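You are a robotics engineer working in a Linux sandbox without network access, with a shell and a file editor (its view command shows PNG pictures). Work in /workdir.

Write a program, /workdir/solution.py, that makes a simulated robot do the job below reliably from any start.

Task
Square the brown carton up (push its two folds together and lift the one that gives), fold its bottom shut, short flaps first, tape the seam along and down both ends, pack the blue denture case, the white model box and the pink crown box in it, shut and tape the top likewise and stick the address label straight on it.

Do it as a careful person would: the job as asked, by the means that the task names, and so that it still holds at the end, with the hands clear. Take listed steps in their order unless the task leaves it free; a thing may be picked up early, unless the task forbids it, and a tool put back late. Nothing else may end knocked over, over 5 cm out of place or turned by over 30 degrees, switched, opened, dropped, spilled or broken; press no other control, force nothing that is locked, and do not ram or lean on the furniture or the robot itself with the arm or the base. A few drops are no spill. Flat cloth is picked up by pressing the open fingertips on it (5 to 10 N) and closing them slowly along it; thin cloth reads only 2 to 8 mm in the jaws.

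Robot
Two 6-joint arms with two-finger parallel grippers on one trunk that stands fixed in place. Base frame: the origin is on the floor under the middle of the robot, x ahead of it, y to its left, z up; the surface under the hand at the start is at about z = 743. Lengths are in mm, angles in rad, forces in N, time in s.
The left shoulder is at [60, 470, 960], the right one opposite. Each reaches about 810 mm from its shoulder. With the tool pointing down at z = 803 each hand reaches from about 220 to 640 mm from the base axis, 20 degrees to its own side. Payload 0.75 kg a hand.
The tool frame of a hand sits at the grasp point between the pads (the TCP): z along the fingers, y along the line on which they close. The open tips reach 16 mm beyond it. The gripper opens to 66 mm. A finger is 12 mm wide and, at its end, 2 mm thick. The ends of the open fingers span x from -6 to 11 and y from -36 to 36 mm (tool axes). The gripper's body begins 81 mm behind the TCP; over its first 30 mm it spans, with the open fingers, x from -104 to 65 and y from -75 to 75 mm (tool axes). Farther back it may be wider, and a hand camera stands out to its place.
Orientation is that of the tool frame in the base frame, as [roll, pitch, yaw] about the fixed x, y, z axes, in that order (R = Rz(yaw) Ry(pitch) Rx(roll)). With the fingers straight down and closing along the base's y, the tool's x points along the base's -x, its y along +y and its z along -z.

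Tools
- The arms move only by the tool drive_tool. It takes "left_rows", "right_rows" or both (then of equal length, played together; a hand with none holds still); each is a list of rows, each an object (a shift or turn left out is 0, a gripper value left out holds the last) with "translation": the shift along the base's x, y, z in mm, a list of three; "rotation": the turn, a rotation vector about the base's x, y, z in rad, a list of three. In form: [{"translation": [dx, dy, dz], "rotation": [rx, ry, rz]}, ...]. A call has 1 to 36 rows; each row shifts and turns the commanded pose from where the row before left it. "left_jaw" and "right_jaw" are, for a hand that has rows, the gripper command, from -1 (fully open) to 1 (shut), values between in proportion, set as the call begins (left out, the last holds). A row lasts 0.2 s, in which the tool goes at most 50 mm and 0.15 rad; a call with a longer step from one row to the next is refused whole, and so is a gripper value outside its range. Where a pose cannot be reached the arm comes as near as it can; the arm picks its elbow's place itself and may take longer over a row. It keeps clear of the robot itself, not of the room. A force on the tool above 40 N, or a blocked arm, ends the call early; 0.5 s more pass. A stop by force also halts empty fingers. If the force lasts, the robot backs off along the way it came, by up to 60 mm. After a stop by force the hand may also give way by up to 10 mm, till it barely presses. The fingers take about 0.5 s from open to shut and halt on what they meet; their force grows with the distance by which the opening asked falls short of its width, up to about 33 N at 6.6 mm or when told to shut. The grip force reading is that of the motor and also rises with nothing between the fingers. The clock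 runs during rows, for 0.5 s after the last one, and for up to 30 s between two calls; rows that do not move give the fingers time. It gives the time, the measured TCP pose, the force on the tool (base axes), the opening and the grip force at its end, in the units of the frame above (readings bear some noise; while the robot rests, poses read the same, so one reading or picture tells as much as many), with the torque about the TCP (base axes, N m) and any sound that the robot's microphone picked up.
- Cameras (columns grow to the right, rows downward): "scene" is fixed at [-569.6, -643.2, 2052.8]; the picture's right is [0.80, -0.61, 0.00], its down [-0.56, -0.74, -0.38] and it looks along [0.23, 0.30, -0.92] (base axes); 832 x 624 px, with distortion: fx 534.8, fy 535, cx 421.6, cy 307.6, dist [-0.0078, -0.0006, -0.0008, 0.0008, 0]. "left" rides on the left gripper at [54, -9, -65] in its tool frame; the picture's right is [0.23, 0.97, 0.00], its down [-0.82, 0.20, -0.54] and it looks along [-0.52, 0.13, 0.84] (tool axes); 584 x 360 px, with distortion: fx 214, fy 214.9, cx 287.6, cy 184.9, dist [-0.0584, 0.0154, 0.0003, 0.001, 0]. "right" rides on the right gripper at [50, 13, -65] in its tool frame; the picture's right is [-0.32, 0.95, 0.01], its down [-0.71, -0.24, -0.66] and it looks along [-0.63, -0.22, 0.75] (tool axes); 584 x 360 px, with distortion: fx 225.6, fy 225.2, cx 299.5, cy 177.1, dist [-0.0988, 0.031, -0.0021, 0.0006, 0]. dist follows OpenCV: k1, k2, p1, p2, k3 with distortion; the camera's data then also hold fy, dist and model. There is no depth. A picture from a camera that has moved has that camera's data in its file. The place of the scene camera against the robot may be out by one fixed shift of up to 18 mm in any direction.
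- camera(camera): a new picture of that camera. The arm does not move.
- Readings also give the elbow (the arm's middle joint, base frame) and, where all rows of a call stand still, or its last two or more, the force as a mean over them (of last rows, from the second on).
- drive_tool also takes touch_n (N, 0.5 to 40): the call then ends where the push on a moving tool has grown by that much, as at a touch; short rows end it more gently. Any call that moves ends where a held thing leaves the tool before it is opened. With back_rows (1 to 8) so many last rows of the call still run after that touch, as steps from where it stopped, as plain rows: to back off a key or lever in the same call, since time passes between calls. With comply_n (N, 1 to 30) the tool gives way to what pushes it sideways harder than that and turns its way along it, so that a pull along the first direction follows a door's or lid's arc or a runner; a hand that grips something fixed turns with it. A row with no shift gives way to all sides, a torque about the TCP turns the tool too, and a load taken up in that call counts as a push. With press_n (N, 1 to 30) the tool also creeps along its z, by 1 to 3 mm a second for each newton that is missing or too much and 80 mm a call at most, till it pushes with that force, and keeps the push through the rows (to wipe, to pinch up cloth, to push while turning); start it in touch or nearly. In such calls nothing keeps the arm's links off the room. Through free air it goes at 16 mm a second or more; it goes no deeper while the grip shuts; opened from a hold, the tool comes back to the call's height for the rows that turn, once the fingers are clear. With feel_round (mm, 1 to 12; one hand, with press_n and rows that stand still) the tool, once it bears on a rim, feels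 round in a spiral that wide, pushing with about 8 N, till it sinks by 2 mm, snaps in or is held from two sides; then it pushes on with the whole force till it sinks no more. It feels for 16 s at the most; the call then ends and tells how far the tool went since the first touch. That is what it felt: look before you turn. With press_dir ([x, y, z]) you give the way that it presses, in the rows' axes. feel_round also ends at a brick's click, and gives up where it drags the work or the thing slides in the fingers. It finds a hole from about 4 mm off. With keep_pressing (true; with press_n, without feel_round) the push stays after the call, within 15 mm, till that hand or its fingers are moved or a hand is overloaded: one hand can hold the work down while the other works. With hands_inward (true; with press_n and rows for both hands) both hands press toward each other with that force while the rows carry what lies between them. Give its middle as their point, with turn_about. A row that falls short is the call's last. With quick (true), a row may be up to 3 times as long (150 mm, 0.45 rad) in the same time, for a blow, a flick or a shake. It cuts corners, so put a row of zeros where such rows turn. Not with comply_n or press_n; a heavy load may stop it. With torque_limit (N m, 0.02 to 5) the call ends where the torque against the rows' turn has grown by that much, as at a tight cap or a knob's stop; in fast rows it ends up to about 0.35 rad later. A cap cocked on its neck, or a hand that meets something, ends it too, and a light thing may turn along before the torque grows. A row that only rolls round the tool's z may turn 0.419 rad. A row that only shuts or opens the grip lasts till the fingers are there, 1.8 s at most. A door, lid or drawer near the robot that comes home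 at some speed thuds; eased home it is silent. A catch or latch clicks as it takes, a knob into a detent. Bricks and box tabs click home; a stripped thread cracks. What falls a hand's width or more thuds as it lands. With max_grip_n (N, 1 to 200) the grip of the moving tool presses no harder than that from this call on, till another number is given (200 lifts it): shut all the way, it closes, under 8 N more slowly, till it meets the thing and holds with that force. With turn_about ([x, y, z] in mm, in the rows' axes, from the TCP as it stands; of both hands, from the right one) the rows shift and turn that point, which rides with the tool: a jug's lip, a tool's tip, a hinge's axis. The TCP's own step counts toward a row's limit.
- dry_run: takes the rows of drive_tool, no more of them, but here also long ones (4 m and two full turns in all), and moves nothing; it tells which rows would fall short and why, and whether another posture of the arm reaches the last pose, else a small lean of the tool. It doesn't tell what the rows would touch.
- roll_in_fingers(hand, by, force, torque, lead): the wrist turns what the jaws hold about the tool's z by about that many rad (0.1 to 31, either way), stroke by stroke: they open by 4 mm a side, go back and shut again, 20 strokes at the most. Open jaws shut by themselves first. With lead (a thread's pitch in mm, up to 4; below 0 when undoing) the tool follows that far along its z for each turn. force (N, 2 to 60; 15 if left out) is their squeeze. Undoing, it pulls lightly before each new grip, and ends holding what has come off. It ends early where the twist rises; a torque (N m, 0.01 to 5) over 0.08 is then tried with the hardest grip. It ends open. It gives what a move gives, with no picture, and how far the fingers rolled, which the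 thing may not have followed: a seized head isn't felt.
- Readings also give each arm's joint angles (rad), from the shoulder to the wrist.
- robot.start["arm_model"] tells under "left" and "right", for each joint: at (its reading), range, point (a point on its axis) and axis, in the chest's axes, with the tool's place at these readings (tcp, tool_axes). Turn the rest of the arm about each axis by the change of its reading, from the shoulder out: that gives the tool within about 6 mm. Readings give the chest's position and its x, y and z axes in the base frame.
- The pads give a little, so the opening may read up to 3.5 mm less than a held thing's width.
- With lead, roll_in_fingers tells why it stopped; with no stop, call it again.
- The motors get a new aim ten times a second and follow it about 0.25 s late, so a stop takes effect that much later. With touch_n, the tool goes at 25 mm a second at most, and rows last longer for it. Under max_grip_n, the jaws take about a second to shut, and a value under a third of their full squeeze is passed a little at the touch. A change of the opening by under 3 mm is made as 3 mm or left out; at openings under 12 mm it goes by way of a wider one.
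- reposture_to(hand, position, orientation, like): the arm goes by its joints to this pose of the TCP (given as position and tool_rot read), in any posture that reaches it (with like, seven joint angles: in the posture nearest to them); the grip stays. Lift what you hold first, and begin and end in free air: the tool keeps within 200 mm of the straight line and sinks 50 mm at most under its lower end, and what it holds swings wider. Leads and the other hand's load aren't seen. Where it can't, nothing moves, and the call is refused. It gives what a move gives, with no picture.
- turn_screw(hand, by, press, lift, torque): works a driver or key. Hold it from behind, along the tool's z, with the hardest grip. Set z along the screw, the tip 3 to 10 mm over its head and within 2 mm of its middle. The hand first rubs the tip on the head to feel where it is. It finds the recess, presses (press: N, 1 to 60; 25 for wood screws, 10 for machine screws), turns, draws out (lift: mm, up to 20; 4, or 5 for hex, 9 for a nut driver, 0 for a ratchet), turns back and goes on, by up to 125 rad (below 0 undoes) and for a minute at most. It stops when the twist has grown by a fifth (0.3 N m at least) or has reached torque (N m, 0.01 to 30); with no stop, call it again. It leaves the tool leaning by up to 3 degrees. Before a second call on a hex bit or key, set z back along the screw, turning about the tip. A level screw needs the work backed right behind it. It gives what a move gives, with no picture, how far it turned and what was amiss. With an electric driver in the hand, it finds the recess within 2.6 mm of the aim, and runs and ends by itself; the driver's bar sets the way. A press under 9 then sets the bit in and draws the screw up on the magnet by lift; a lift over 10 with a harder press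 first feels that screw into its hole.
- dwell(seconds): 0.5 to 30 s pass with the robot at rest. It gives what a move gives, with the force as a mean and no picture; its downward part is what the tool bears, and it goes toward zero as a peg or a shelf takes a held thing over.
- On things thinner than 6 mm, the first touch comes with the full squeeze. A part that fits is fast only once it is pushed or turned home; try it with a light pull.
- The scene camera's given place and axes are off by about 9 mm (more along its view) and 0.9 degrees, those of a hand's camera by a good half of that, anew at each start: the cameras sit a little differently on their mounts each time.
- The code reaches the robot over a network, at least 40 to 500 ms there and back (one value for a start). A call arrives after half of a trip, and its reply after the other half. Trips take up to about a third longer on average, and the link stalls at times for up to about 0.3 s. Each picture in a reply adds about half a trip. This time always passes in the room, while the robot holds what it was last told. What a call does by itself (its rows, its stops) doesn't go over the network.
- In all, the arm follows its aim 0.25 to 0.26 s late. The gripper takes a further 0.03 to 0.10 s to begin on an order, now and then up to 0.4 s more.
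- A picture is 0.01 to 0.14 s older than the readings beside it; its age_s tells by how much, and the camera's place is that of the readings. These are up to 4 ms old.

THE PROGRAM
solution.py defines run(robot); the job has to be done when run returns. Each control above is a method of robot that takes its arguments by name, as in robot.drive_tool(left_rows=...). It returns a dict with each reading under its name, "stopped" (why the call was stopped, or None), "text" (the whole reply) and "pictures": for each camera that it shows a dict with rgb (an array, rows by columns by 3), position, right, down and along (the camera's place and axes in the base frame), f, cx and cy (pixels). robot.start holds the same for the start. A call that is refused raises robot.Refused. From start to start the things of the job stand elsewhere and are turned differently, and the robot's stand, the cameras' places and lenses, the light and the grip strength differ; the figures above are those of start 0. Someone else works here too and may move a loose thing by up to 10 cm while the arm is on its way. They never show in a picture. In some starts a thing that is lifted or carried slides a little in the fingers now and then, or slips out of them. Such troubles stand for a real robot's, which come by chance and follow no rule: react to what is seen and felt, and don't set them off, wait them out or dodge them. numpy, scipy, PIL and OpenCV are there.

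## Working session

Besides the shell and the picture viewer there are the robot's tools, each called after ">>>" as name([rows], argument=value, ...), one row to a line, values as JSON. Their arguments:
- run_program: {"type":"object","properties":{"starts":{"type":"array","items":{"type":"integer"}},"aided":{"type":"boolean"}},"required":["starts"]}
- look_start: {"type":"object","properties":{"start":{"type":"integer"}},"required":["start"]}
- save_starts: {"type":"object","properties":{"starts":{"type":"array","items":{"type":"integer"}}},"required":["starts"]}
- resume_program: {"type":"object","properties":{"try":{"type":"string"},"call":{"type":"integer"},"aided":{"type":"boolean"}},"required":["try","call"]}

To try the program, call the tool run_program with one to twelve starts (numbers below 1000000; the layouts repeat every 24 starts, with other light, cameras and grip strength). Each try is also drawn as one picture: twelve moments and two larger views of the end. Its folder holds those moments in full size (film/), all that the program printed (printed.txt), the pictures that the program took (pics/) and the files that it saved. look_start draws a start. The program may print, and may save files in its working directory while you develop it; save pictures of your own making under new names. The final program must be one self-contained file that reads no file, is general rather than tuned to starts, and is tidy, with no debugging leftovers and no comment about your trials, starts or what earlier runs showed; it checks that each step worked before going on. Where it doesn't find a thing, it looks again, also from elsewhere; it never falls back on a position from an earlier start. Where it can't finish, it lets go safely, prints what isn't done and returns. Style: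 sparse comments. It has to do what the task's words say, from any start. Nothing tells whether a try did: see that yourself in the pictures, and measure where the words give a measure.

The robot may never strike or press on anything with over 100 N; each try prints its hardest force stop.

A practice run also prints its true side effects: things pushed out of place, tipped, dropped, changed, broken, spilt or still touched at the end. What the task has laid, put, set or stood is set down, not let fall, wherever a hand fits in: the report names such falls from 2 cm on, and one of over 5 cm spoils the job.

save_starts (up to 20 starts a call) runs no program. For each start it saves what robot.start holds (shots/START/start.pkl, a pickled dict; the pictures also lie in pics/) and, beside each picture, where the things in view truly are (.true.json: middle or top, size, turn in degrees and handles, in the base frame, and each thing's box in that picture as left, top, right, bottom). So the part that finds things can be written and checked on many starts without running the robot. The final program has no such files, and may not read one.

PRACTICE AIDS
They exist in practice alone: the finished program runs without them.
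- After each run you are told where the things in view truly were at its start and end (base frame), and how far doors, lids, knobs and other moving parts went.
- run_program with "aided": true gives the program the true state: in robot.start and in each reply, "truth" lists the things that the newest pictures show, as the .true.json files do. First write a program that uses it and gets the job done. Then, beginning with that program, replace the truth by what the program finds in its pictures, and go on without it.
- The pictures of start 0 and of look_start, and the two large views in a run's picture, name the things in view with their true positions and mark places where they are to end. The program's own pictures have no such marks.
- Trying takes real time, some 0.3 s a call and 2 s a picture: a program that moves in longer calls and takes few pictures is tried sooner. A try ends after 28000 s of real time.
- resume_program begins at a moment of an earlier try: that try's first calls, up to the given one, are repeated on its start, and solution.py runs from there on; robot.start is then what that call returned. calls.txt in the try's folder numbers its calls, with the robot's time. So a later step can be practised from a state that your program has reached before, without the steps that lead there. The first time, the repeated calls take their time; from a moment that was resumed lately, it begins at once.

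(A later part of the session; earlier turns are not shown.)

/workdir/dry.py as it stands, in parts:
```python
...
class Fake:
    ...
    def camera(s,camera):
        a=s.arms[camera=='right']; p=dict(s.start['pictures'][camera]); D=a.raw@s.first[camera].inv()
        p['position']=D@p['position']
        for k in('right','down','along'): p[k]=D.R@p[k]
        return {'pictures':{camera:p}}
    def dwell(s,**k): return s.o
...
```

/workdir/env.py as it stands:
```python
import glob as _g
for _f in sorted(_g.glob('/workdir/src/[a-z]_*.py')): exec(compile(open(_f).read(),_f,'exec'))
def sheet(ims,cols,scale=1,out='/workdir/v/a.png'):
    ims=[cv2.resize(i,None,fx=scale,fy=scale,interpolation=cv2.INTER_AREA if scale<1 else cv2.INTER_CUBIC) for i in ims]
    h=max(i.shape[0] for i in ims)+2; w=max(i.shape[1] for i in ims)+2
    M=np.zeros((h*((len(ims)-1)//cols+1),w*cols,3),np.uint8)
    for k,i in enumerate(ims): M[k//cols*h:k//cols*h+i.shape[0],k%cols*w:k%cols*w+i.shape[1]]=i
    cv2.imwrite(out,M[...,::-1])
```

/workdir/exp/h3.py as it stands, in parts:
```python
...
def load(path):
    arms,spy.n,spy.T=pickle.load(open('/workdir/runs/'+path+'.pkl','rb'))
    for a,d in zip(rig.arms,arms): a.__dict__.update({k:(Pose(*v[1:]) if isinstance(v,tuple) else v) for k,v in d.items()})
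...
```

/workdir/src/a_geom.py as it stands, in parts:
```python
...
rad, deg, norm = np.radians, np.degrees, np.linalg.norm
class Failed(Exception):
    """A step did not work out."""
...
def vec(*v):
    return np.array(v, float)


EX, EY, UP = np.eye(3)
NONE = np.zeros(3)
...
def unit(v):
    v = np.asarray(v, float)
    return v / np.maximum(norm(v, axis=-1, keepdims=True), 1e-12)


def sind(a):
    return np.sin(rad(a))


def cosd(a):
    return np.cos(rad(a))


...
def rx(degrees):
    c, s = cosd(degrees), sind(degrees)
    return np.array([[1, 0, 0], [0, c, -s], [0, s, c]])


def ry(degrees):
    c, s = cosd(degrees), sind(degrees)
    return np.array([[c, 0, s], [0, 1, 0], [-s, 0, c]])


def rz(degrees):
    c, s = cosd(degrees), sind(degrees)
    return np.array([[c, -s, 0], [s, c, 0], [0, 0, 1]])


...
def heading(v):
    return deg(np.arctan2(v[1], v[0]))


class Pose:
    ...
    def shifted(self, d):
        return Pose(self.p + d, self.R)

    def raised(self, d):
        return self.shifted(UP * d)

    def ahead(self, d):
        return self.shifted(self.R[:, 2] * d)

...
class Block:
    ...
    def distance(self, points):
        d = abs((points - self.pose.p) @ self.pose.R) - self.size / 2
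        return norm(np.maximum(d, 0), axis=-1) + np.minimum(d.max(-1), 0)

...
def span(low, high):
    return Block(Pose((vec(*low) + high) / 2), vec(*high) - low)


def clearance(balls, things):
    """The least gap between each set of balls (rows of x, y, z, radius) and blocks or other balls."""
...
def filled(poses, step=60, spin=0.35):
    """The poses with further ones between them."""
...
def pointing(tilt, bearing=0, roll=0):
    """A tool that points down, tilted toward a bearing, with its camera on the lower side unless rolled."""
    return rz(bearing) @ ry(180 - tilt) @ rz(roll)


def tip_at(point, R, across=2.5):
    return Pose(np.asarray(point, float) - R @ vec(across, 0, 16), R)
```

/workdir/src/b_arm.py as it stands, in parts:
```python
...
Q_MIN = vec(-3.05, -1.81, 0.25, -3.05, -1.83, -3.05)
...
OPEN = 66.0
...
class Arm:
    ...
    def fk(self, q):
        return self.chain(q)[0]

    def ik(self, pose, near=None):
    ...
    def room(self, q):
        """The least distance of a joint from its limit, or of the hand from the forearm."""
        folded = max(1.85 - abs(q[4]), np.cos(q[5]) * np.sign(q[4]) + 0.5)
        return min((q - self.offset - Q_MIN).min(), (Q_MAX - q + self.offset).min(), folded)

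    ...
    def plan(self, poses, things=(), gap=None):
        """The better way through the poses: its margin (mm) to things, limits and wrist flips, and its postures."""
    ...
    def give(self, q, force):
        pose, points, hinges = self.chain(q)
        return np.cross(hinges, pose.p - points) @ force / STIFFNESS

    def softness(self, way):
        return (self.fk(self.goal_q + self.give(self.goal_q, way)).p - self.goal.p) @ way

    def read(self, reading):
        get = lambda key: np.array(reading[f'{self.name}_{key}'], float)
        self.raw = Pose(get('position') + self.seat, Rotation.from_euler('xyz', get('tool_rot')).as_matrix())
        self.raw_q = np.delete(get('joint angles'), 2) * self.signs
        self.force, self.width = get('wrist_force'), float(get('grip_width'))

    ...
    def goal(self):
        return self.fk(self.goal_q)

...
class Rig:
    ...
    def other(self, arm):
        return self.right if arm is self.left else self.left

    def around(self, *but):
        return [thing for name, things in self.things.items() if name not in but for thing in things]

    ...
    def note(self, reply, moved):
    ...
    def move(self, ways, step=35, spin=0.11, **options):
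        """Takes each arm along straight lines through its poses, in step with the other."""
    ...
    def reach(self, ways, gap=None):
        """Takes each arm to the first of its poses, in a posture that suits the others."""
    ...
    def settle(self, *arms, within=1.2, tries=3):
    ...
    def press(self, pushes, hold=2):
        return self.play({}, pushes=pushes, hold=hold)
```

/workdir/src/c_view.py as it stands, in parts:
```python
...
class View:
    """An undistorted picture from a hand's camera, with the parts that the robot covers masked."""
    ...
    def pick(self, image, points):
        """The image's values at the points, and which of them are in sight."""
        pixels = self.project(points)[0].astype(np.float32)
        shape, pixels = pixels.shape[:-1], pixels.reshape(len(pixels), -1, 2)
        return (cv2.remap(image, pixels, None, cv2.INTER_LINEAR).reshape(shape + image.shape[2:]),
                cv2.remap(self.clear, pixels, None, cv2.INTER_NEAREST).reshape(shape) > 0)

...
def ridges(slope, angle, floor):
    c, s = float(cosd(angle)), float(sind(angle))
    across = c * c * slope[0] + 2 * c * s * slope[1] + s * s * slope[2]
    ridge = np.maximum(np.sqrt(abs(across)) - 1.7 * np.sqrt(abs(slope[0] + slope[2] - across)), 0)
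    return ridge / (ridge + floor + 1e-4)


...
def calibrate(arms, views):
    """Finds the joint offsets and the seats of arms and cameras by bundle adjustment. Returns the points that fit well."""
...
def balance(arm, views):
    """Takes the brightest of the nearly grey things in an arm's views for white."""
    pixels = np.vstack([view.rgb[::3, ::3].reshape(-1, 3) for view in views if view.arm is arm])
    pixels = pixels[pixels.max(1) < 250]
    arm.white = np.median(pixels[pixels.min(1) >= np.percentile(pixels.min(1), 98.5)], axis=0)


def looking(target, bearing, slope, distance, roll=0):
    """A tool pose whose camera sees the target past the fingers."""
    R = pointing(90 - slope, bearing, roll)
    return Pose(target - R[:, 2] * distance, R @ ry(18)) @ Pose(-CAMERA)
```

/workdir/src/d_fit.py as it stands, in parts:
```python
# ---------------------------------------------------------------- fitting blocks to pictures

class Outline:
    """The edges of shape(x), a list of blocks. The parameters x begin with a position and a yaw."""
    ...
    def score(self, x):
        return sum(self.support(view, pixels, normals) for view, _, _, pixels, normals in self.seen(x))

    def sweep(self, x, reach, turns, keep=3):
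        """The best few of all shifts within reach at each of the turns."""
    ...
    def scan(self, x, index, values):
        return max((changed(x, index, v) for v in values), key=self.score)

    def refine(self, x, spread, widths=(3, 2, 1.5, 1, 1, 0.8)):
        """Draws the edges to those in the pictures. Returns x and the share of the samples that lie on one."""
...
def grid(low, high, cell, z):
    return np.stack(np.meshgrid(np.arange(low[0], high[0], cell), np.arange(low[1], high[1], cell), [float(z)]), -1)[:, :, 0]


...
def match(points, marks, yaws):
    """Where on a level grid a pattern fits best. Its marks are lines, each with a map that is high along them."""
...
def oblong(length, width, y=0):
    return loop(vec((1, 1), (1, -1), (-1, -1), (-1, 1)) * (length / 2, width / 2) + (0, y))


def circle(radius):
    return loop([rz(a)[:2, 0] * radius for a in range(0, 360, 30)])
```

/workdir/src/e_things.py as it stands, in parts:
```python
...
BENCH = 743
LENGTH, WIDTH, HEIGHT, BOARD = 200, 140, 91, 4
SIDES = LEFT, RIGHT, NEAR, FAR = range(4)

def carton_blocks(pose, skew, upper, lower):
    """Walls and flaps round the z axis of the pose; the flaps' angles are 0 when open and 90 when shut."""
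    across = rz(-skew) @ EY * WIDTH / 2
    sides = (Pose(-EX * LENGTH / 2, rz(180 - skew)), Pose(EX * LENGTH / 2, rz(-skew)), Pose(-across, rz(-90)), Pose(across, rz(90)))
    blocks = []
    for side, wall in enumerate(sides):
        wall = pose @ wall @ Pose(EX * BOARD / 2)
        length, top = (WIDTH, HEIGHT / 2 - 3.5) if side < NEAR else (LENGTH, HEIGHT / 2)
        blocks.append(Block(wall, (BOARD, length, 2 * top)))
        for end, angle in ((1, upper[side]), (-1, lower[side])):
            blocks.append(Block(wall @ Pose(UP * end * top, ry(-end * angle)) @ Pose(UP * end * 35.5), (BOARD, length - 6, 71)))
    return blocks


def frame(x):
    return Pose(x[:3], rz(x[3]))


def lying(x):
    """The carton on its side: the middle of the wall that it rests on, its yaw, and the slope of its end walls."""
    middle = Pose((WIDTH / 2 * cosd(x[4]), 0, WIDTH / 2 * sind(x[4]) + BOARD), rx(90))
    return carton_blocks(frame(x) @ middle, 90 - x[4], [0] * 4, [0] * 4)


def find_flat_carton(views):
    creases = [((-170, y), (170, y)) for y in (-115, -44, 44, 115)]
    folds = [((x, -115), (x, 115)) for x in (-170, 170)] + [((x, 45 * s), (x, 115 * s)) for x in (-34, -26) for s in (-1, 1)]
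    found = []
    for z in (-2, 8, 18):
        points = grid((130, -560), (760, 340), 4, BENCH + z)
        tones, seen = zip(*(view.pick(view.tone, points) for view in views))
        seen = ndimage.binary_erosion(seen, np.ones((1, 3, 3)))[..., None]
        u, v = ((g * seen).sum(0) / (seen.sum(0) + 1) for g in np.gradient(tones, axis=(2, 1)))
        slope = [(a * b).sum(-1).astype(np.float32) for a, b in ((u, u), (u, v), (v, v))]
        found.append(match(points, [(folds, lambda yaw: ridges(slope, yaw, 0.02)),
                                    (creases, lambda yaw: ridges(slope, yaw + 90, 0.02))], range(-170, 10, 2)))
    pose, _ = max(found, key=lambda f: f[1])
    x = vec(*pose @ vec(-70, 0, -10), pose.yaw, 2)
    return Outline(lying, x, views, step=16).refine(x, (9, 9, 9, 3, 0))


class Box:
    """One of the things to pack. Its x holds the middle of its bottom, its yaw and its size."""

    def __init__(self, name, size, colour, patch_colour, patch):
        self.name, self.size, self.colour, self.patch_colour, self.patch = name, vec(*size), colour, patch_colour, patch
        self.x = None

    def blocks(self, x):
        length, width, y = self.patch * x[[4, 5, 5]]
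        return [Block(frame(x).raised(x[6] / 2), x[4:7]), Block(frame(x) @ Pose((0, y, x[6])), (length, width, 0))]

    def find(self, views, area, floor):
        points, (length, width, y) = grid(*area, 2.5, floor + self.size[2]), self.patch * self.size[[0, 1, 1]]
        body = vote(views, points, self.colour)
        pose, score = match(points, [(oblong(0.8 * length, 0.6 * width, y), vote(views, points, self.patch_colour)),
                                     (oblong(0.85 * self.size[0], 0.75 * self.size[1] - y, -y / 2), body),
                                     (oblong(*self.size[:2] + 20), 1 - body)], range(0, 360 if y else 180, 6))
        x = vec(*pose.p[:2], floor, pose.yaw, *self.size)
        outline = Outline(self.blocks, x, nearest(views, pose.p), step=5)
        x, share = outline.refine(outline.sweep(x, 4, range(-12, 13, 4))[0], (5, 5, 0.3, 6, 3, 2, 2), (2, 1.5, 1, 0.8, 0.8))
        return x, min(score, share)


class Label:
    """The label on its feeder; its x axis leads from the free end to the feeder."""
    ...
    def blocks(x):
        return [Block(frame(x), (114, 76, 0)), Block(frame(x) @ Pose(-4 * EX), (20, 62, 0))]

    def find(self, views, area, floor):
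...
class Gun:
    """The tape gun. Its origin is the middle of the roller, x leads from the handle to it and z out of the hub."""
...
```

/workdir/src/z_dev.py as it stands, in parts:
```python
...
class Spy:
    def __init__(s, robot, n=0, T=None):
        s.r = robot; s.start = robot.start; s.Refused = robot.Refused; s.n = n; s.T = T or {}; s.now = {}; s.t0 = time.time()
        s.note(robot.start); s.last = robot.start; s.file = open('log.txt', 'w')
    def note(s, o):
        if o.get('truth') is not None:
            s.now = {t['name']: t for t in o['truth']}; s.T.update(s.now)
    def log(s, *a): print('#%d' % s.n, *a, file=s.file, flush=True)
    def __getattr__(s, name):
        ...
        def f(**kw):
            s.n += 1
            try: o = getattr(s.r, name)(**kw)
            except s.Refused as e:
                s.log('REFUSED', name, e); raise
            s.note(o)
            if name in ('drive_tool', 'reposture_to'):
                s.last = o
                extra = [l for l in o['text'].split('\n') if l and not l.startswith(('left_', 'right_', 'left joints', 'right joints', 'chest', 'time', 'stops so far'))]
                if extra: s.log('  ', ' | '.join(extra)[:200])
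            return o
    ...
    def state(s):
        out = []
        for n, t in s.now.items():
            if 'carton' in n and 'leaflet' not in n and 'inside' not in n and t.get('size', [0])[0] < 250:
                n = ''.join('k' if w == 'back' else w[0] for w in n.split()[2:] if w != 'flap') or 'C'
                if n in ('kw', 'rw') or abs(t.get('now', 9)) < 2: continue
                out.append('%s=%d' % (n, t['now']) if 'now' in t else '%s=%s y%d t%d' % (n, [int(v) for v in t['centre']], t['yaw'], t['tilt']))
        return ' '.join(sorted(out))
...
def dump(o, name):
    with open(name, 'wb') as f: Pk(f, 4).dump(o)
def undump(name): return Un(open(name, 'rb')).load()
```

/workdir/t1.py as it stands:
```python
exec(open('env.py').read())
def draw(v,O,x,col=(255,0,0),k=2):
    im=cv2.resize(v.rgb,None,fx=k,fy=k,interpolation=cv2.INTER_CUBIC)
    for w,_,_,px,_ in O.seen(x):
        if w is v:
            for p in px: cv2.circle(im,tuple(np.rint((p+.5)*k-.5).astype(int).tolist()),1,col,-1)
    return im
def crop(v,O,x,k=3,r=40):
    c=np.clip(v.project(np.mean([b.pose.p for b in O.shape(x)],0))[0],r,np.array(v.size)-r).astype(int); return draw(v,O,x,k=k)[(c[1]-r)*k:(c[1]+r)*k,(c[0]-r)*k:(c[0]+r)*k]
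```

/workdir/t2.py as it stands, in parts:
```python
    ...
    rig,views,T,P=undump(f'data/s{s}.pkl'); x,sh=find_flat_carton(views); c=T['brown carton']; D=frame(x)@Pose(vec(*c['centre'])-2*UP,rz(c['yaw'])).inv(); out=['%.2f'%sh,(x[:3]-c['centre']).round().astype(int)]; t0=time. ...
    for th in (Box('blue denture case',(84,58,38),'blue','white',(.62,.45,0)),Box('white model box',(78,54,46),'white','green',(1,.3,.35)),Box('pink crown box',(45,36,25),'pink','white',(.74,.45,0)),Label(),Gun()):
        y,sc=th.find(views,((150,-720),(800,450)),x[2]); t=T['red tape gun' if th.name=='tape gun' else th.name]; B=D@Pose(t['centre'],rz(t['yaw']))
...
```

```bash
cd /workdir && python3 - <<'E'
s=open('src/b_arm.py').read()
s=s.replace("return min((q - self.offset - Q_MIN).min(),","return min(((q - self.offset - Q_MIN) * (1, 1, 0.3, 1, 1, 1)).min(),")
s=s.replace('''    def softness(self, way):
        return (self.fk(self.goal_q + self.give(self.goal_q, way)).p - self.goal.p) @ way
''','''    def spring(self, q, force):
        return self.fk(q + self.give(q, force)).p - self.fk(q).p
''')
open('src/b_arm.py','w').write(s)
s=open('src/e_things.py').read()
a=s.index("def carton_blocks"); b=s.index("class Box:")
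s=s[:a]+'''def frame(x):
    return Pose(x[:3], rz(x[3]))


class Carton:
    """Its x holds the point of the table under its middle, its yaw, its skew and the angles of the four flaps
    that are up or, while it lies, toward the robot. Its length runs from the left arm to the right one."""
    name = 'carton'

    def __init__(self):
        self.x, self.lying, self.lower = None, True, 0

    def middle(self, x):
        if self.lying:
            return frame(x) @ Pose(UP * (WIDTH / 2 * cosd(x[4]) + BOARD), rx(90))
        return frame(x).raised(HEIGHT / 2 + (BOARD / 2 if self.lower else FLAP))

    @property
    def rim(self):
        return self.middle(self.x).raised(HEIGHT / 2)

    @property
    def flaps(self):
        return self.x[5:]

    def blocks(self, x):
        across, pose, blocks = rz(-x[4]) @ EY * WIDTH / 2, self.middle(x), []
        for side, wall in enumerate((Pose(-EX * LENGTH / 2, rz(180 - x[4])), Pose(EX * LENGTH / 2, rz(-x[4])),
                                     Pose(-across, rz(-90)), Pose(across, rz(90)))):
            wall = pose @ wall @ Pose(EX * BOARD / 2)
            length, top = (WIDTH, HEIGHT / 2 - 3.5) if side < NEAR else (LENGTH, HEIGHT / 2)
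            blocks.append(Block(wall, (BOARD, length, 2 * top)))
            for end, angle in ((1, x[5 + side]), (-1, self.lower)):
                hinge = wall @ Pose(UP * end * top, ry(-end * angle))
                blocks.append(Block(hinge.ahead(end * FLAP / 2), (BOARD, length - 6, FLAP)))
        return blocks

    def find(self, views, area, floor):
        if self.x is None or self.x[4] > 85:
            return self.find_flat(views, area, floor)
        outline, found = Outline(self.blocks, self.x, views, step=12), []
        for x in outline.sweep(self.x, 44, range(-15, 16, 3)):
            x = outline.scan(x, 4, x[4] + np.arange(-16, 17, 2))
            for side in () if self.lying else SIDES:
                x = outline.scan(x, 5 + side, np.arange(max(x[5 + side] - 36, -15), min(x[5 + side] + 36, 96), 3))
            found.append(outline.refine(x, (8, 8, 0.3, 4, 4) + (0 if self.lying else 6,) * 4))
        return max(found, key=lambda f: outline.score(f[0]))

    def find_flat(self, views, area, floor):
        creases = [((-170, y), (170, y)) for y in (-115, -44, 44, 115)]
        folds = [((x, -115), (x, 115)) for x in (-170, 170)] + [((x, 45 * s), (x, 115 * s)) for x in (-34, -26) for s in (-1, 1)]
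        found = []
        for z in (-2, 8, 18) if self.x is None else (9,):
            points = grid(*area, 4, floor + z)
            tones, seen = zip(*(view.pick(view.tone, points) for view in views))
            seen = ndimage.binary_erosion(seen, np.ones((1, 3, 3)))[..., None]
            u, v = ((g * seen).sum(0) / (seen.sum(0) + 0.1 * len(views)) for g in np.gradient(tones, axis=(2, 1)))
            slope = [(a * b).sum(-1).astype(np.float32) for a, b in ((u, u), (u, v), (v, v))]
            found.append(match(points, [(folds, lambda yaw: ridges(slope, yaw, 0.02)),
                                        (creases, lambda yaw: ridges(slope, yaw + 90, 0.02))], range(-170, 10, 2)))
        pose, _ = max(found, key=lambda f: f[1])
        x = vec(*pose.raised(-10).p, pose.yaw, 88, 0, 0, 0, 0)
        return Outline(self.blocks, x, views, step=16).refine(x, (9, 9, 9 if self.x is None else 0.3, 3))


'''+s[b:]
s=s.replace("HEIGHT, BOARD = 200, 140, 91, 4","HEIGHT, FLAP, BOARD = 200, 140, 91, 71, 4")
s=s.replace('''        return [Block(frame(x), (114, 76, 0)), Block(frame(x) @ Pose(-4 * EX), (20, 62, 0))]
''','''        return [Block(frame(x), (114, 76, 0)), Block(frame(x) @ Pose(-3 * EX), (20, 62, 0))]

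    @property
    def feeder(self):
        return Block(frame(self.x) @ Pose((32, 0, -38)), (110, 120, 74))
''')
open('src/e_things.py','w').write(s)
E
cat > src/f_bench.py <<'E'
# ---------------------------------------------------------------- the bench

SURVEY = ((330, 400, 1040, 0, 0, 0), (300, 260, 1000, 10, 0, -50), (290, 130, 1060, 5, -10, 0),
          (330, 20, 1020, 20, -50, -25), (420, 130, 1050, 15, -85, 0), (440, 300, 1060, 25, -85, 30),
          (400, 180, 1040, 50, -90, 170), (350, 20, 1060, 45, -25, 150), (340, 260, 1050, 45, -10, 160))
AREA = (130, -720), (820, 470)
SURE = 0.4


def choose(options, margin, enough=8, most=60):
    """The first option with enough margin, or else the best one."""
    best = -np.inf, None
    for option in itertools.islice(options, most):
        best = max(best, (margin(option), option), key=lambda b: b[0])
        if best[0] >= enough:
            break
    return best[::-1]


class Bench(Rig):
    """Knows where the things are and where there is room for them."""

    def __init__(self, robot):
        super().__init__(robot)
        self.carton, self.gun, self.label = Carton(), Gun(), Label()
        self.boxes = [Box('blue denture case', (81, 54, 38), 'blue', 'white', (0.65, 0.47, 0)),
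                      Box('white model box', (78, 54, 46), 'white', 'green', (1, 0.3, 0.35)),
                      Box('pink crown box', (45, 36, 25), 'pink', 'white', (0.74, 0.45, 0))]
        self.floor, self.space = BENCH, None
        self.things['table'] = [span((0, -1000, 0), (1000, 1000, BENCH + 160)), span((570, -1000, 0), (1000, 1000, BENCH + 290))]

    def both(self, way):
        """The values of way for the carton's left end (-1) and its right end (1), by arm."""
        return {self.left: way(-1), self.right: way(1)}

    def pictures(self, *arms):
        self.note(self.robot.dwell(seconds=0.5), [])
        return [View(self, arm, self.robot.camera(camera=arm.name)['pictures'][arm.name]) for arm in arms]

    def station(self, arm, x=300, y=480, z=1060, tilt=0, bearing=0, roll=0):
        self.reach({arm: [Pose((x, y * arm.side, z), pointing(tilt, bearing * arm.side, roll * arm.side))]})

    def tour(self, shift):
        views = []
        for arm in self.arms:
            self.station(self.other(arm))
            for station in SURVEY:
                self.station(arm, *station + shift * vec(20, -40, 15, 0, 10, 15))
                views += self.pictures(arm)
        return views

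    def survey(self):
        things = [self.carton, self.gun, self.label] + self.boxes
        views = [View(self, arm, self.robot.start['pictures'][arm.name]) for arm in self.arms]
        for attempt in range(2):
            views += self.tour(attempt)
            cloud = calibrate(self.arms, views)
            for arm in self.arms:
                balance(arm, views)
            for thing in things:
                if self.accept(thing, *thing.find(views[-20:], AREA, self.floor)) and thing is self.carton:
                    self.floor = thing.x[2]
            missing = [thing.name for thing in things if thing.x is None]
            if not missing:
                break
        else:
            raise Failed('not found: ' + ', '.join(missing))
        self.things['feeder'] = [self.label.feeder]
        self.things['table'] = [span((0, -1000, 0), (1000, 1000, self.floor))]
        cloud = np.column_stack([cloud, np.full(len(cloud), 20)])
        self.things['clutter'] = [cloud[(clearance(cloud[:, None], self.around()) > 0) & (cloud[:, 2] < self.floor + 290)]]
        self.map_table(views)

    def accept(self, thing, x, score):
        if score > SURE:
            self.put(thing, x)
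        return score > SURE

    def put(self, thing, x):
        thing.x, self.things[thing.name] = x, thing.blocks(x)

    def map_table(self, views):
        points, bare, seen = grid(*AREA, 5, self.floor), 0, 0
        border = frame(self.carton.x) @ rim_points(195, 140)
        for view in views:
            tones, inside = view.pick(view.tone, border)
            if inside.mean() > 0.4:
                tone, inside_all = view.pick(cv2.blur(view.tone, (3, 3)), points)
                bare += inside_all & (norm((tone - np.median(tones[inside], axis=0)) / (0.4, 0.14, 0.14), axis=-1) < 1)
                seen += inside_all
        covers = [block for thing in self.boxes + [self.carton, self.gun] for block in self.things[thing.name]]
        free = (bare > 0.35 * seen) | (np.min([block.distance(points) for block in covers], axis=0) < 12)
        free = ndimage.binary_opening(ndimage.binary_closing(free, iterations=2), iterations=2)
        self.space = 5 * (ndimage.distance_transform_edt(free) - ndimage.distance_transform_edt(~free))

    def elbow_room(self, points, *but):
        """How far points on the table lie from the things on it."""
        balls = np.concatenate([points + 15 * UP, np.zeros(points.shape[:-1] + (1,))], -1)
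        return clearance(balls[..., None, :], self.around('table', 'clutter', *but))

    def table_room(self, points):
        column, row = np.moveaxis((points[..., :2] - AREA[0]) / 5, -1, 0)
        return ndimage.map_coordinates(self.space, [row, column], order=1, cval=-99)

    def spots(self, cost, yaws, cell=20):
        """Frames on the table, the cheapest first. The cost gets a function that places points in all frames."""
        cells = grid((240, -320), (640, 300), cell, self.floor).reshape(-1, 1, 3)
        costs = np.array([cost(lambda points: cells + np.reshape(points, (-1, 3)) @ rz(yaw).T, yaw) for yaw in yaws])
        for k, i in zip(*np.unravel_index(np.argsort(costs, axis=None), costs.shape)):
            yield Pose(cells[i, 0], rz(yaws[k]))

    def margin(self, ways, *but, gap=None):
        return min(arm.plan(poses, self.around(*but), gap)[0] for arm, poses in ways.items())

    def look(self, target, arms, distance, attempt=0):
        for arm in arms:
            others = self.around() + [self.other(arm).balls(self.other(arm).q)]
            bearing = heading(target - arm.shoulder) + arm.side * (0, 35, -30)[attempt % 3]
            options = (looking(target, bearing + arm.side * b, slope, distance + more)
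                       for more in (0, 50, 100, 170) for b in (0, 25, -25) for slope in (58, 48, 38))
            self.reach({arm: [choose(options, lambda pose: arm.plan([pose], others, OPEN)[0], 20)[0]]}, OPEN)
        return self.pictures(*arms)

    def locate(self, thing, arms=None, height=0, distance=300, reach=150):
        """Looks at a thing anew, from further sides until it is found."""
        views = []
        for attempt in range(3):
            views += self.look(thing.x[:3] + UP * height, arms or self.arms, distance + 30 * attempt, attempt)
            if len(views) > 1 and self.accept(thing, *thing.find(views, (thing.x - reach, thing.x + reach), self.floor)):
                return views
        raise Failed(f'the {thing.name} is not to be seen')

    def locate_carton(self):
        return self.locate(self.carton, height=1.3 * (self.carton.middle(self.carton.x).p[2] - self.floor), distance=330, reach=300)


E
cat >> src/d_fit.py <<'E'
def rim_points(half_length, half_width):
    return np.vstack([np.linspace((*a, 0), (*b, 0), 9)[1:] for a, b in oblong(2 * half_length, 2 * half_width)])


E
cat > src/g_square.py <<'E'
# ---------------------------------------------------------------- the job

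def beyond(value, limit, scale):
    return (np.maximum(value - limit, 0) / scale) ** 2


def inward(end, tilt, swing=0):
    """A tool that comes from one end of the carton and, if swung, from the robot's side."""
    return pointing(tilt, 90 + end * (90 - swing))


def fold_pose(flat, end, slope=0, slide=0, back=0, lift=0):
    """Fingertips at a fold of the lying carton whose end walls have risen to the slope."""
    if end > 0:
        return flat @ tip_at((30 + slide + back + WIDTH * cosd(slope), 0, lift + max(7.6, 3 + WIDTH * sind(slope))),
                             inward(end, 20), -2)
    tilt = np.interp(slope, (35, 50, 65, 85), (20, 25, 33, 47))
    return flat @ tip_at((slide - back - 170, 0, lift + 10 * sind(tilt) - 0.5), inward(end, tilt), -2)


RISE = ((24, 0, 13), (36, 0.12, 9), (50, 0.33, 7), (65, 0.62, 5), (85, 1, 3.5))


class Job(Bench):
    def squaring_ways(self, flat, slide):
        ways = self.both(lambda e: [fold_pose(flat, e, back=7, lift=70), fold_pose(flat, e, back=7)]
                         + [fold_pose(flat, e, slope, part * slide) for slope, part, _ in RISE])
        ways[self.right] += [fold_pose(flat, 1, slope, slide) for slope in (110, 135)]
        return ways

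    def squaring_margin(self, option):
        ways = self.squaring_ways(*option)
        spring = max(norm(arm.spring(arm.ik(way[1])[0], option[0].R[:, 0] * 16)) for arm, way in ways.items())
        return min(self.margin(ways, 'carton', 'table', gap=30) + 4, 60 - spring)

    def squaring_cost(self, placed, yaw):
        moved = norm(placed(rim_points(170, 115)) - frame(self.carton.x) @ rim_points(170, 115), axis=-1).mean(1)
        left, right = (norm((placed((x, 0, 0)) - arm.shoulder)[:, 0, :2], axis=1) for arm, x in zip(self.arms, (-170, 170)))
        return (moved / 60 + beyond(left, 560, 60) + beyond(right, 410, 40) + ((yaw + 85) / 25) ** 2
                + beyond(-self.table_room(placed(rim_points(185, 85) + 30 * EY)).min(1), 0, 6)
                + beyond(-self.elbow_room(placed(rim_points(170, 115)), 'carton').min(1), -10, 8)
                + beyond(-self.elbow_room(placed(rim_points(215, 25)), 'carton').min(1), -10, 12))

    def slide_flat(self, goal):
        """Draws the flat carton over the table under the fingertips of both hands."""
        start = frame(self.carton.x)
        hands = self.both(lambda e: tip_at((-65 + 85 * e, 0, 10 + 2 * e), inward(e, 28 - 6 * e, 20 + 20 * e), 8))
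        stages = filled([start, goal], 25, 0.15)
        self.reach({arm: [(start @ hand).raised(70)] + [s @ hand for s in stages] for arm, hand in hands.items()}, 60)
        self.move({arm: (start @ hand).raised(10) for arm, hand in hands.items()})
        self.move({arm: start @ hand for arm, hand in hands.items()}, 4, pushes=self.both(lambda e: -5 * UP), hold=1)
        self.move({arm: [s @ hand for s in stages] for arm, hand in hands.items()}, 8, hold=2,
                  pushes={arm: 2.5 * unit((goal @ hand).p - (start @ hand).p) - 5 * UP for arm, hand in hands.items()})
        self.press(self.both(lambda e: -3 * UP))
        self.lift(70)
        self.put(self.carton, vec(*goal.p, goal.yaw, *self.carton.x[4:]))

    def lift(self, height, *arms):
        arms = arms or self.arms
        return self.move({arm: arm.goal.raised(height) for arm in arms}, 20, pushes=dict.fromkeys(arms, NONE))

    def make_room(self):
        """Brings the flat carton to where both hands can push its folds. Returns how far it may slide as it rises."""
        for attempt in range(4):
            here = frame(self.carton.x)
            (_, slide), margin = choose(((here, s) for s in (120, 80, 40)), self.squaring_margin, 6)
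            if margin >= 6 - 3 * attempt or attempt == 3:
                break
            options = ((spot, s) for spot in self.spots(self.squaring_cost, range(-110, -40, 8), 15) for s in (120, 60))
            (goal, _), better = choose(options, self.squaring_margin, 10, 80)
            if better < margin + 3:
                break
            self.slide_flat(goal)
            self.locate_carton()
        return slide

    def unfold(self, slide, notch):
        """Pushes the folds together and lifts the right one. Tells whether it gave."""
        left, right = self.arms
        flat = frame(self.carton.x)
        along = flat.R[:, 0]
        self.reach(self.squaring_ways(flat, slide), 30)
        self.move(self.both(lambda e: fold_pose(flat, e, back=7, lift=16)))
        self.settle(left, right)
        self.move(self.both(lambda e: fold_pose(flat, e, back=7, lift=-2.6 * (e + 1))), 4,
                  pushes=self.both(lambda e: -4 * UP), hold=2)
        level = {e: flat.raised(arm.pose.p[2] - fold_pose(flat, e).p[2] + notch * (e > 0)) for e, arm in ((-1, left), (1, right))}
        folds = lambda *how, **more: self.both(lambda e: fold_pose(level[e], e, *how, **more))
        self.move(folds(back=7), 4, pushes=self.both(lambda e: NONE))
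        self.settle(right, within=0.6)
        self.move(folds(back=-1), 2)
        self.press({left: 17 * along - 2 * UP, right: -15 * along}, 3)
        shut = norm(right.pose @ (-2, 0, 16) - left.pose @ (-2, 0, 16))
        for slope, part, force in RISE:
            diagonal = flat.R @ vec(LENGTH + WIDTH * cosd(slope), 0, WIDTH * sind(slope))
            push = unit(diagonal) * force
            if not part:
                self.move({right: right.goal.raised(20)}, 5)
            self.move(folds(slope, part * slide), 7, pushes={left: push * (1, 1, 0), right: -push})
            apart = norm(right.pose @ (-2, 0, 16) - left.pose @ (-2, 0, 16))
            trace('unfold', slope, round(shut, 1), round(apart - norm(diagonal), 1), (flat.R.T @ right.lag).round())
            if self.stopped or slope > 30 and abs(apart - norm(diagonal)) > 9:
                self.move({right: folds(slide=part * slide)[right]} if slope < 40 else {}, 7, pushes=self.both(lambda e: NONE))
                self.move({arm: arm.goal.shifted(-12 * arm.side * along) for arm in self.arms}, 4, gaps=self.both(lambda e: 40))
                self.lift(90)
                return False
        for slope, down, over in ((88, 10, 2), (100, 9, 2.5), (115, 7, 2.5), (136, 4, 3.5), (120, 3, 1.5), (105, 3, 1), (90, 3, 0)):
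            self.move({right: folds(slope, slide)[right]}, 10, hold=2 * (slope in (88, 136)),
                      pushes={right: flat.R @ ry(-slope) @ vec(-down, 0, over)})
            if slope == 88:
                self.move({left: folds(85, slide, 15, 8)[left]}, 5, pushes={left: NONE})
                self.move({left: [folds(85, slide, 50, 140)[left], folds(85, slide, 230, 190)[left]]})
        self.move({right: [right.goal.ahead(-15), right.goal.ahead(-70)]}, 10, pushes={right: NONE})
        self.put(self.carton, vec(*flat @ (slide - 70, 0, 0), flat.yaw, 0, 0, 0, 0, 0))
        return True

    def square(self):
        self.locate_carton()
        for notch in (4.2, 5.4, 3.0, 4.2, 6.5, 2.0):
            gave = self.unfold(self.make_room(), notch)
            self.locate_carton()
            if gave:
                return
        raise Failed('the folds do not give')

E
cat >> src/z_dev.py <<'E'
def trace(*a): print(globals().get('spy') and spy.n, *a, flush=True)
View.__getstate__ = lambda s: {k: v for k, v in s.__dict__.items() if k not in ('tone', 'lines')}
def instrument():
    acc, pic = Bench.accept, Bench.pictures
    def accept(s, thing, x, score):
        if s.space is not None or score < .5: trace('see', thing.name.split()[0], ' '.join('%.0f' % v for v in x), '%.2f' % score, spy.state() if thing is s.carton else '')
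        return acc(s, thing, x, score)
    def pictures(s, *arms):
        v = pic(s, *arms); spy.now = {k: spy.T[k] for k in spy.fresh}
        if s.space is not None: dump((s, v, spy.now), 'v%d.pkl' % spy.n)
        return v
    Bench.accept, Bench.pictures = accept, pictures
def dev(robot, steps, state=None):
    global spy
    spy = Spy(robot); instrument()
    if state: job, spy.n, spy.T = undump('/workdir/runs/%s.pkl' % state)
    else: job = Job(spy)
    for step in steps.split():
        try: eval('job.' + step + '()' * ('(' not in step))
        except Failed as e: trace('FAILED', step, e, [f.name + ':%d' % f.lineno for f in traceback.extract_tb(e.__traceback__)[2:]]); dump((job, spy.n, spy.T), 'fail.pkl'); break
        dump((job, spy.n, spy.T), '%d.pkl' % spy.n); trace('==', step, 'cpu %.0f' % time.process_time())
    return job
E
python3 - <<'E'
s=open('/workdir/src/z_dev.py').read()
s=s.replace("s.now = {}; s.t0","s.now = {}; s.fresh = set(); s.t0").replace("s.T.update(s.now)","s.T.update(s.now); s.fresh |= set(s.now)").replace("                s.last = o\n","                s.last = o; s.fresh = set()\n")
open('/workdir/src/z_dev.py','w').write(s)
E
cat > prep2.py <<'E'
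"""data/sN.pkl -> data/jN.pkl (a Job after its survey)"""
exec(open('env.py').read())
for s in sys.argv[1:]:
    rig,views,T,P=undump(f'data/s{s}.pkl')
    class F: start=pickle.load(open(f'shots/{s}/start.pkl','rb'))
    job=Job(F); job.left,job.right=job.arms=rig.arms; job.tour=lambda k:views[2:]; calibrate=lambda *a:P; V=View; View=lambda r,a,p:views[a.side<0]
    job.survey(); View=V; del job.tour; job.robot=None; dump(job,f'data/j{s}.pkl')
E
export OMP_NUM_THREADS=1; echo 0 1 2 3 5 7 9 10 14 17 20 | xargs -P2 -n6 python3 prep2.py
cat >> t1.py <<'E'
def plan_view(job,polys=(),k=.36):
    im=cv2.resize(np.where(job.space>0,200,90).astype(np.uint8).T[::-1,::-1].copy(),None,fx=5*k,fy=5*k,interpolation=0); im=np.dstack([im]*3).copy()
    P=lambda p:np.rint((vec(AREA[1][1],AREA[1][0])-np.array(p)[...,1::-1])*k).astype(np.int32)
    for n,ts in job.things.items():
        for t in ts:
            if n in('table','stand'): continue
            if isinstance(t,Block): cv2.polylines(im,[cv2.convexHull(P(t.corners))],True,(120,60,0) if n=='carton' else (0,0,255))
            else: [cv2.circle(im,tuple(p.tolist()),1,(255,0,255)) for p in P(t)]
    for p,c in polys: cv2.polylines(im,[P(p)],True,c)
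    return im
E
python3 - <<'E'
exec(open('t1.py').read()); ims=[]
for s in [0,1,2,3,5,7,9,10,14,17,20]:
    job=undump(f'data/j{s}.pkl'); here=frame(job.carton.x); t=time.process_time()
    (_,sl),m=choose(((here,s) for s in(120,80,40)),job.squaring_margin,6); po=[]; o=''
    if m<6:
        (g,s2),b=choose(((spot,s) for spot in job.spots(job.squaring_cost,range(-110,-40,8),15) for s in(120,60)),job.squaring_margin,10,80); po=[(g@rim_points(170,115),(255,0,0))]; o=(s2,round(b),(g.p-here.p).round()[:2],round(g.yaw))
    print(s,sl,round(m),o,'%.1fs'%(time.process_time()-t)); ims.append(plan_view(job,po))
sheet(ims,3)
E
```

```text
0 120 7  0.0s
1 120 -19 (120, 11, array([-80.,   4.]), -70) 0.8s
2 120 -18 (120, 16, array([-35., -24.]), -86) 0.8s
3 120 -6 (120, 18, array([-61., -23.]), -86) 0.9s
5 120 -1 (120, 10, array([-42.,  -4.]), -86) 0.9s
7 80 -30 (120, 9, array([-73.,  -4.]), -94) 1.3s
9 120 -136 (120, 12, array([-76.,  15.]), -86) 0.9s
10 120 -40 (120, 11, array([-72., -35.]), -86) 0.9s
14 120 -10 (120, 18, array([-41., -18.]), -78) 0.9s
17 40 -115 (120, 10, array([-48.,  35.]), -78) 1.2s
20 120 -5 (60, 9, array([-60., -63.]), -86) 1.4s
```

View /workdir/v/a.png

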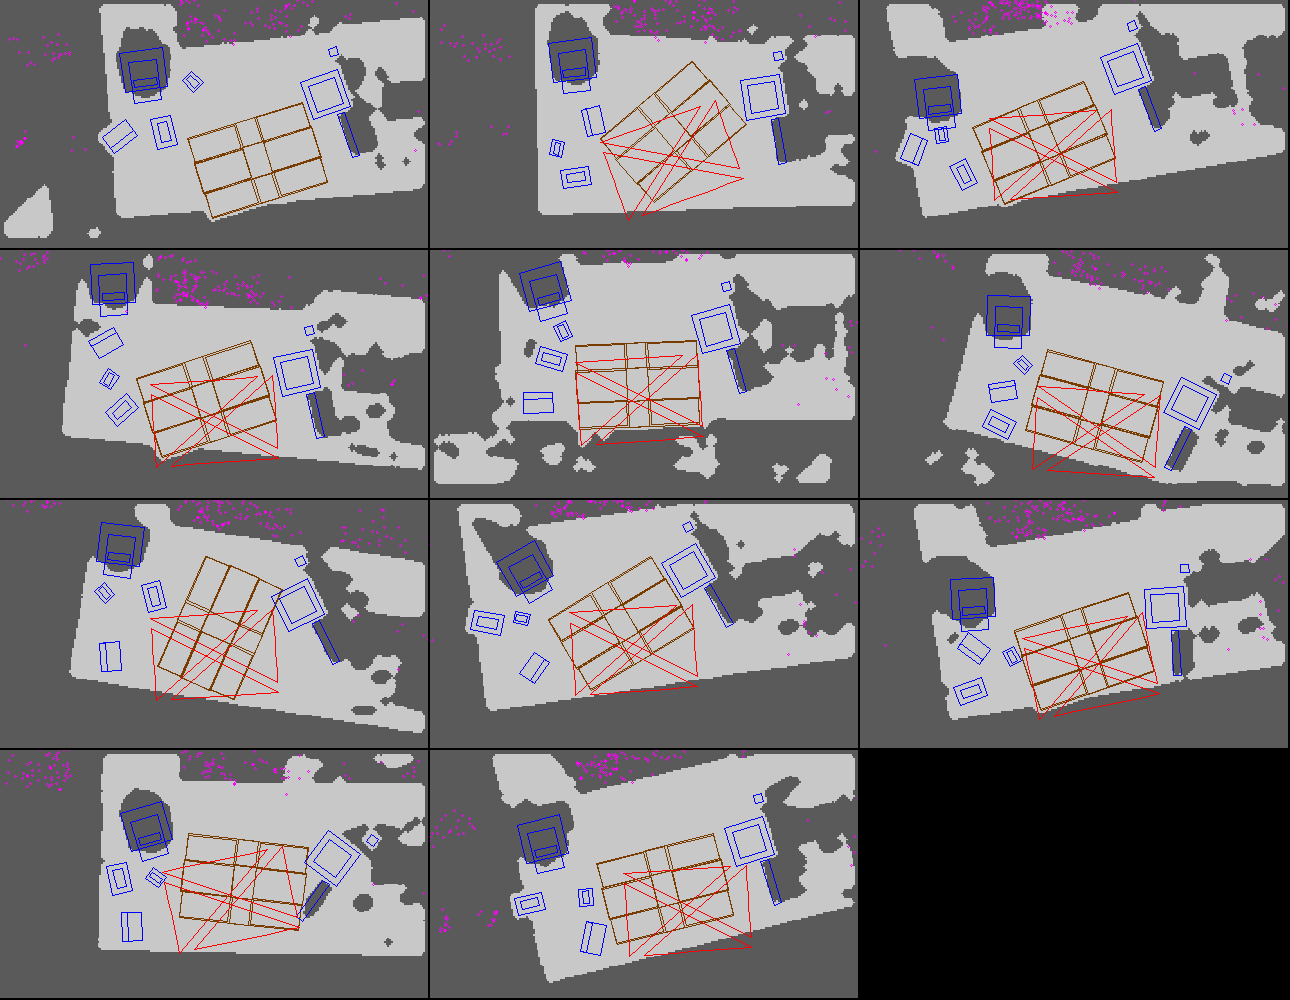

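```bash
cd /workdir; for e in e23 e26; do echo "#### $e"; cat exp/$e.py; done; cut -c1-150 runs/047_start3/printed.txt | head -8
```

```text
#### e23
def run(robot):
    global GH
    setup(robot); load('042_start3/b'); S=stand()
    rig.move({a:a.goal.ahead(-70) for a in (L,R)})
    takegun(); assert R.width>10; T=lambda t:Pose((570,-350,1170),rz(rad(13))@gunhold(t).R)
    rig.move({R:[T(25),T(62)]},hold=3); lookat(L,vec(380,20,1150),R.pose.p-UP*100); gb('tilted'); rig.move({R:T(45)}); snap(rig,'left'); gb('seen'); gunfit()
    if 'dry' in os.environ.get('D',''): g=gunhold(137); GH=Pose(vec(-236,36,0)-g.R@vec(-15,4,13),g.R)
    R.load=carried(GH.inv(),GUN); print(GH.p,deg(turn_of(GH.R)))
    P=lambda y,z:palm(S,35+y*.6,y,z,az=32)
    rig.swing({L:L.plan([P(35,110),P(18,0)])[1][0]},gaps={L:0})
    rig.move({L:P(35,60)}); save('g')
    for z,y,f in ((35,32,5),(15,25,9),(0,18,12)):
        rig.move({L:P(y,z)},step=7,pushes={L:-UP*f}); snap(rig,'left'); sf(z)
    G=lambda x,z,psi:gunat(S,x,z,psi)@GH
    rig.move({R:[G(130,60,-20).shifted(S.R[:,1]*70),G(0,50,-25).shifted(S.R[:,1]*60),G(-140,30,-25),G(-135,-45,-8)]},step=30); rig.settle(R)
    snap(rig,'left','scene'); gs('by',S); gunfit(); pickle.dump((GH.p,GH.R),open('gh.pkl','wb')); save('a')
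#### e26
def run(robot):
    global GH
    setup(robot); load('044_start3/g'); S=Pose((411,-29,903),rz(rad(-61))); GH=Pose(*pickle.load(open('/workdir/runs/044_start3/gh.pkl','rb')))
    G=lambda x,z,psi:gunat(S,x,z,psi)@GH
    F=lambda x,z:{R:S.R@vec(x,0,z+4.5)}
    T=lambda z:S@tip_at((-72,0,z+2),AL(36),vec(8,0,16))
    rig.move({L:L.goal.shifted(UP*50)})
    rig.swing({L:L.plan([T(110),T(0)])[1][0]},gaps={L:66})
    rig.move({L:T(55)}); rig.settle(L); rig.move({L:T(18)},step=6,pushes={L:-UP*8}); rig.move({L:T(0)},step=6,pushes={L:-UP*14},gaps={L:36},hold=2)
    known=set(spy.T)
    def rep(tag,c='left'):
        snap(rig,c); gs(tag,S); sf(tag); print([t for n,t in spy.now.items() if n not in known])
    rig.move({R:[G(130,60,-20).shifted(S.R[:,1]*30),G(35,35,-30)]}); rig.settle(R); rep('by'); save('a')
    rig.move({R:G(35,12,-30)},step=5,pushes=F(0,-8),hold=5)
    rig.move({R:G(70,12,-30)},step=6); rep('top')
    rig.move({R:[G(72,12,-5),G(100,12,5)]},step=6); rep('top2'); save('b')
    rig.move({R:[G(102,12,-50),G(112,9,-50)]},step=8,pushes=F(0,-5))
    rig.move({R:[G(116,0,-50),G(116,-45,-50)]},step=6,pushes=F(-5,-2)); rep('wall','scene'); save('c')
    rig.move({R:G(120,-45,-30)},step=8); rep('cut','scene')
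    rig.move({R:G(170,-50,-35)},step=8,pushes=F(0,0)); rep('off','scene')
150 by [37.  4. 37.] F [  0.  -9. -10.] w 21.8 slip [ 2. -2. -4.] [ 3. -3.  2.] []
150 by [-1.  1.  1.] [1. 1. 2.] C=[349, -63, 858] y-61 t90 fb=90 kb=90 lb=90 lw=89 rb=90
[]
saved a at call 150
   #151 heard: rip
   #152 heard: rip
153 top [60. -3. 12.] F [-2. -7. -2.] w 21.8 slip [ 1. -0. -2.] [ 1. -2.  3.] []
153 top [-1.  2.  1.] [-5. -1. -2.] C=[349, -63, 858] y-61 t90 fb=90 kb=90 lb=90 lw=89 rb=90
```

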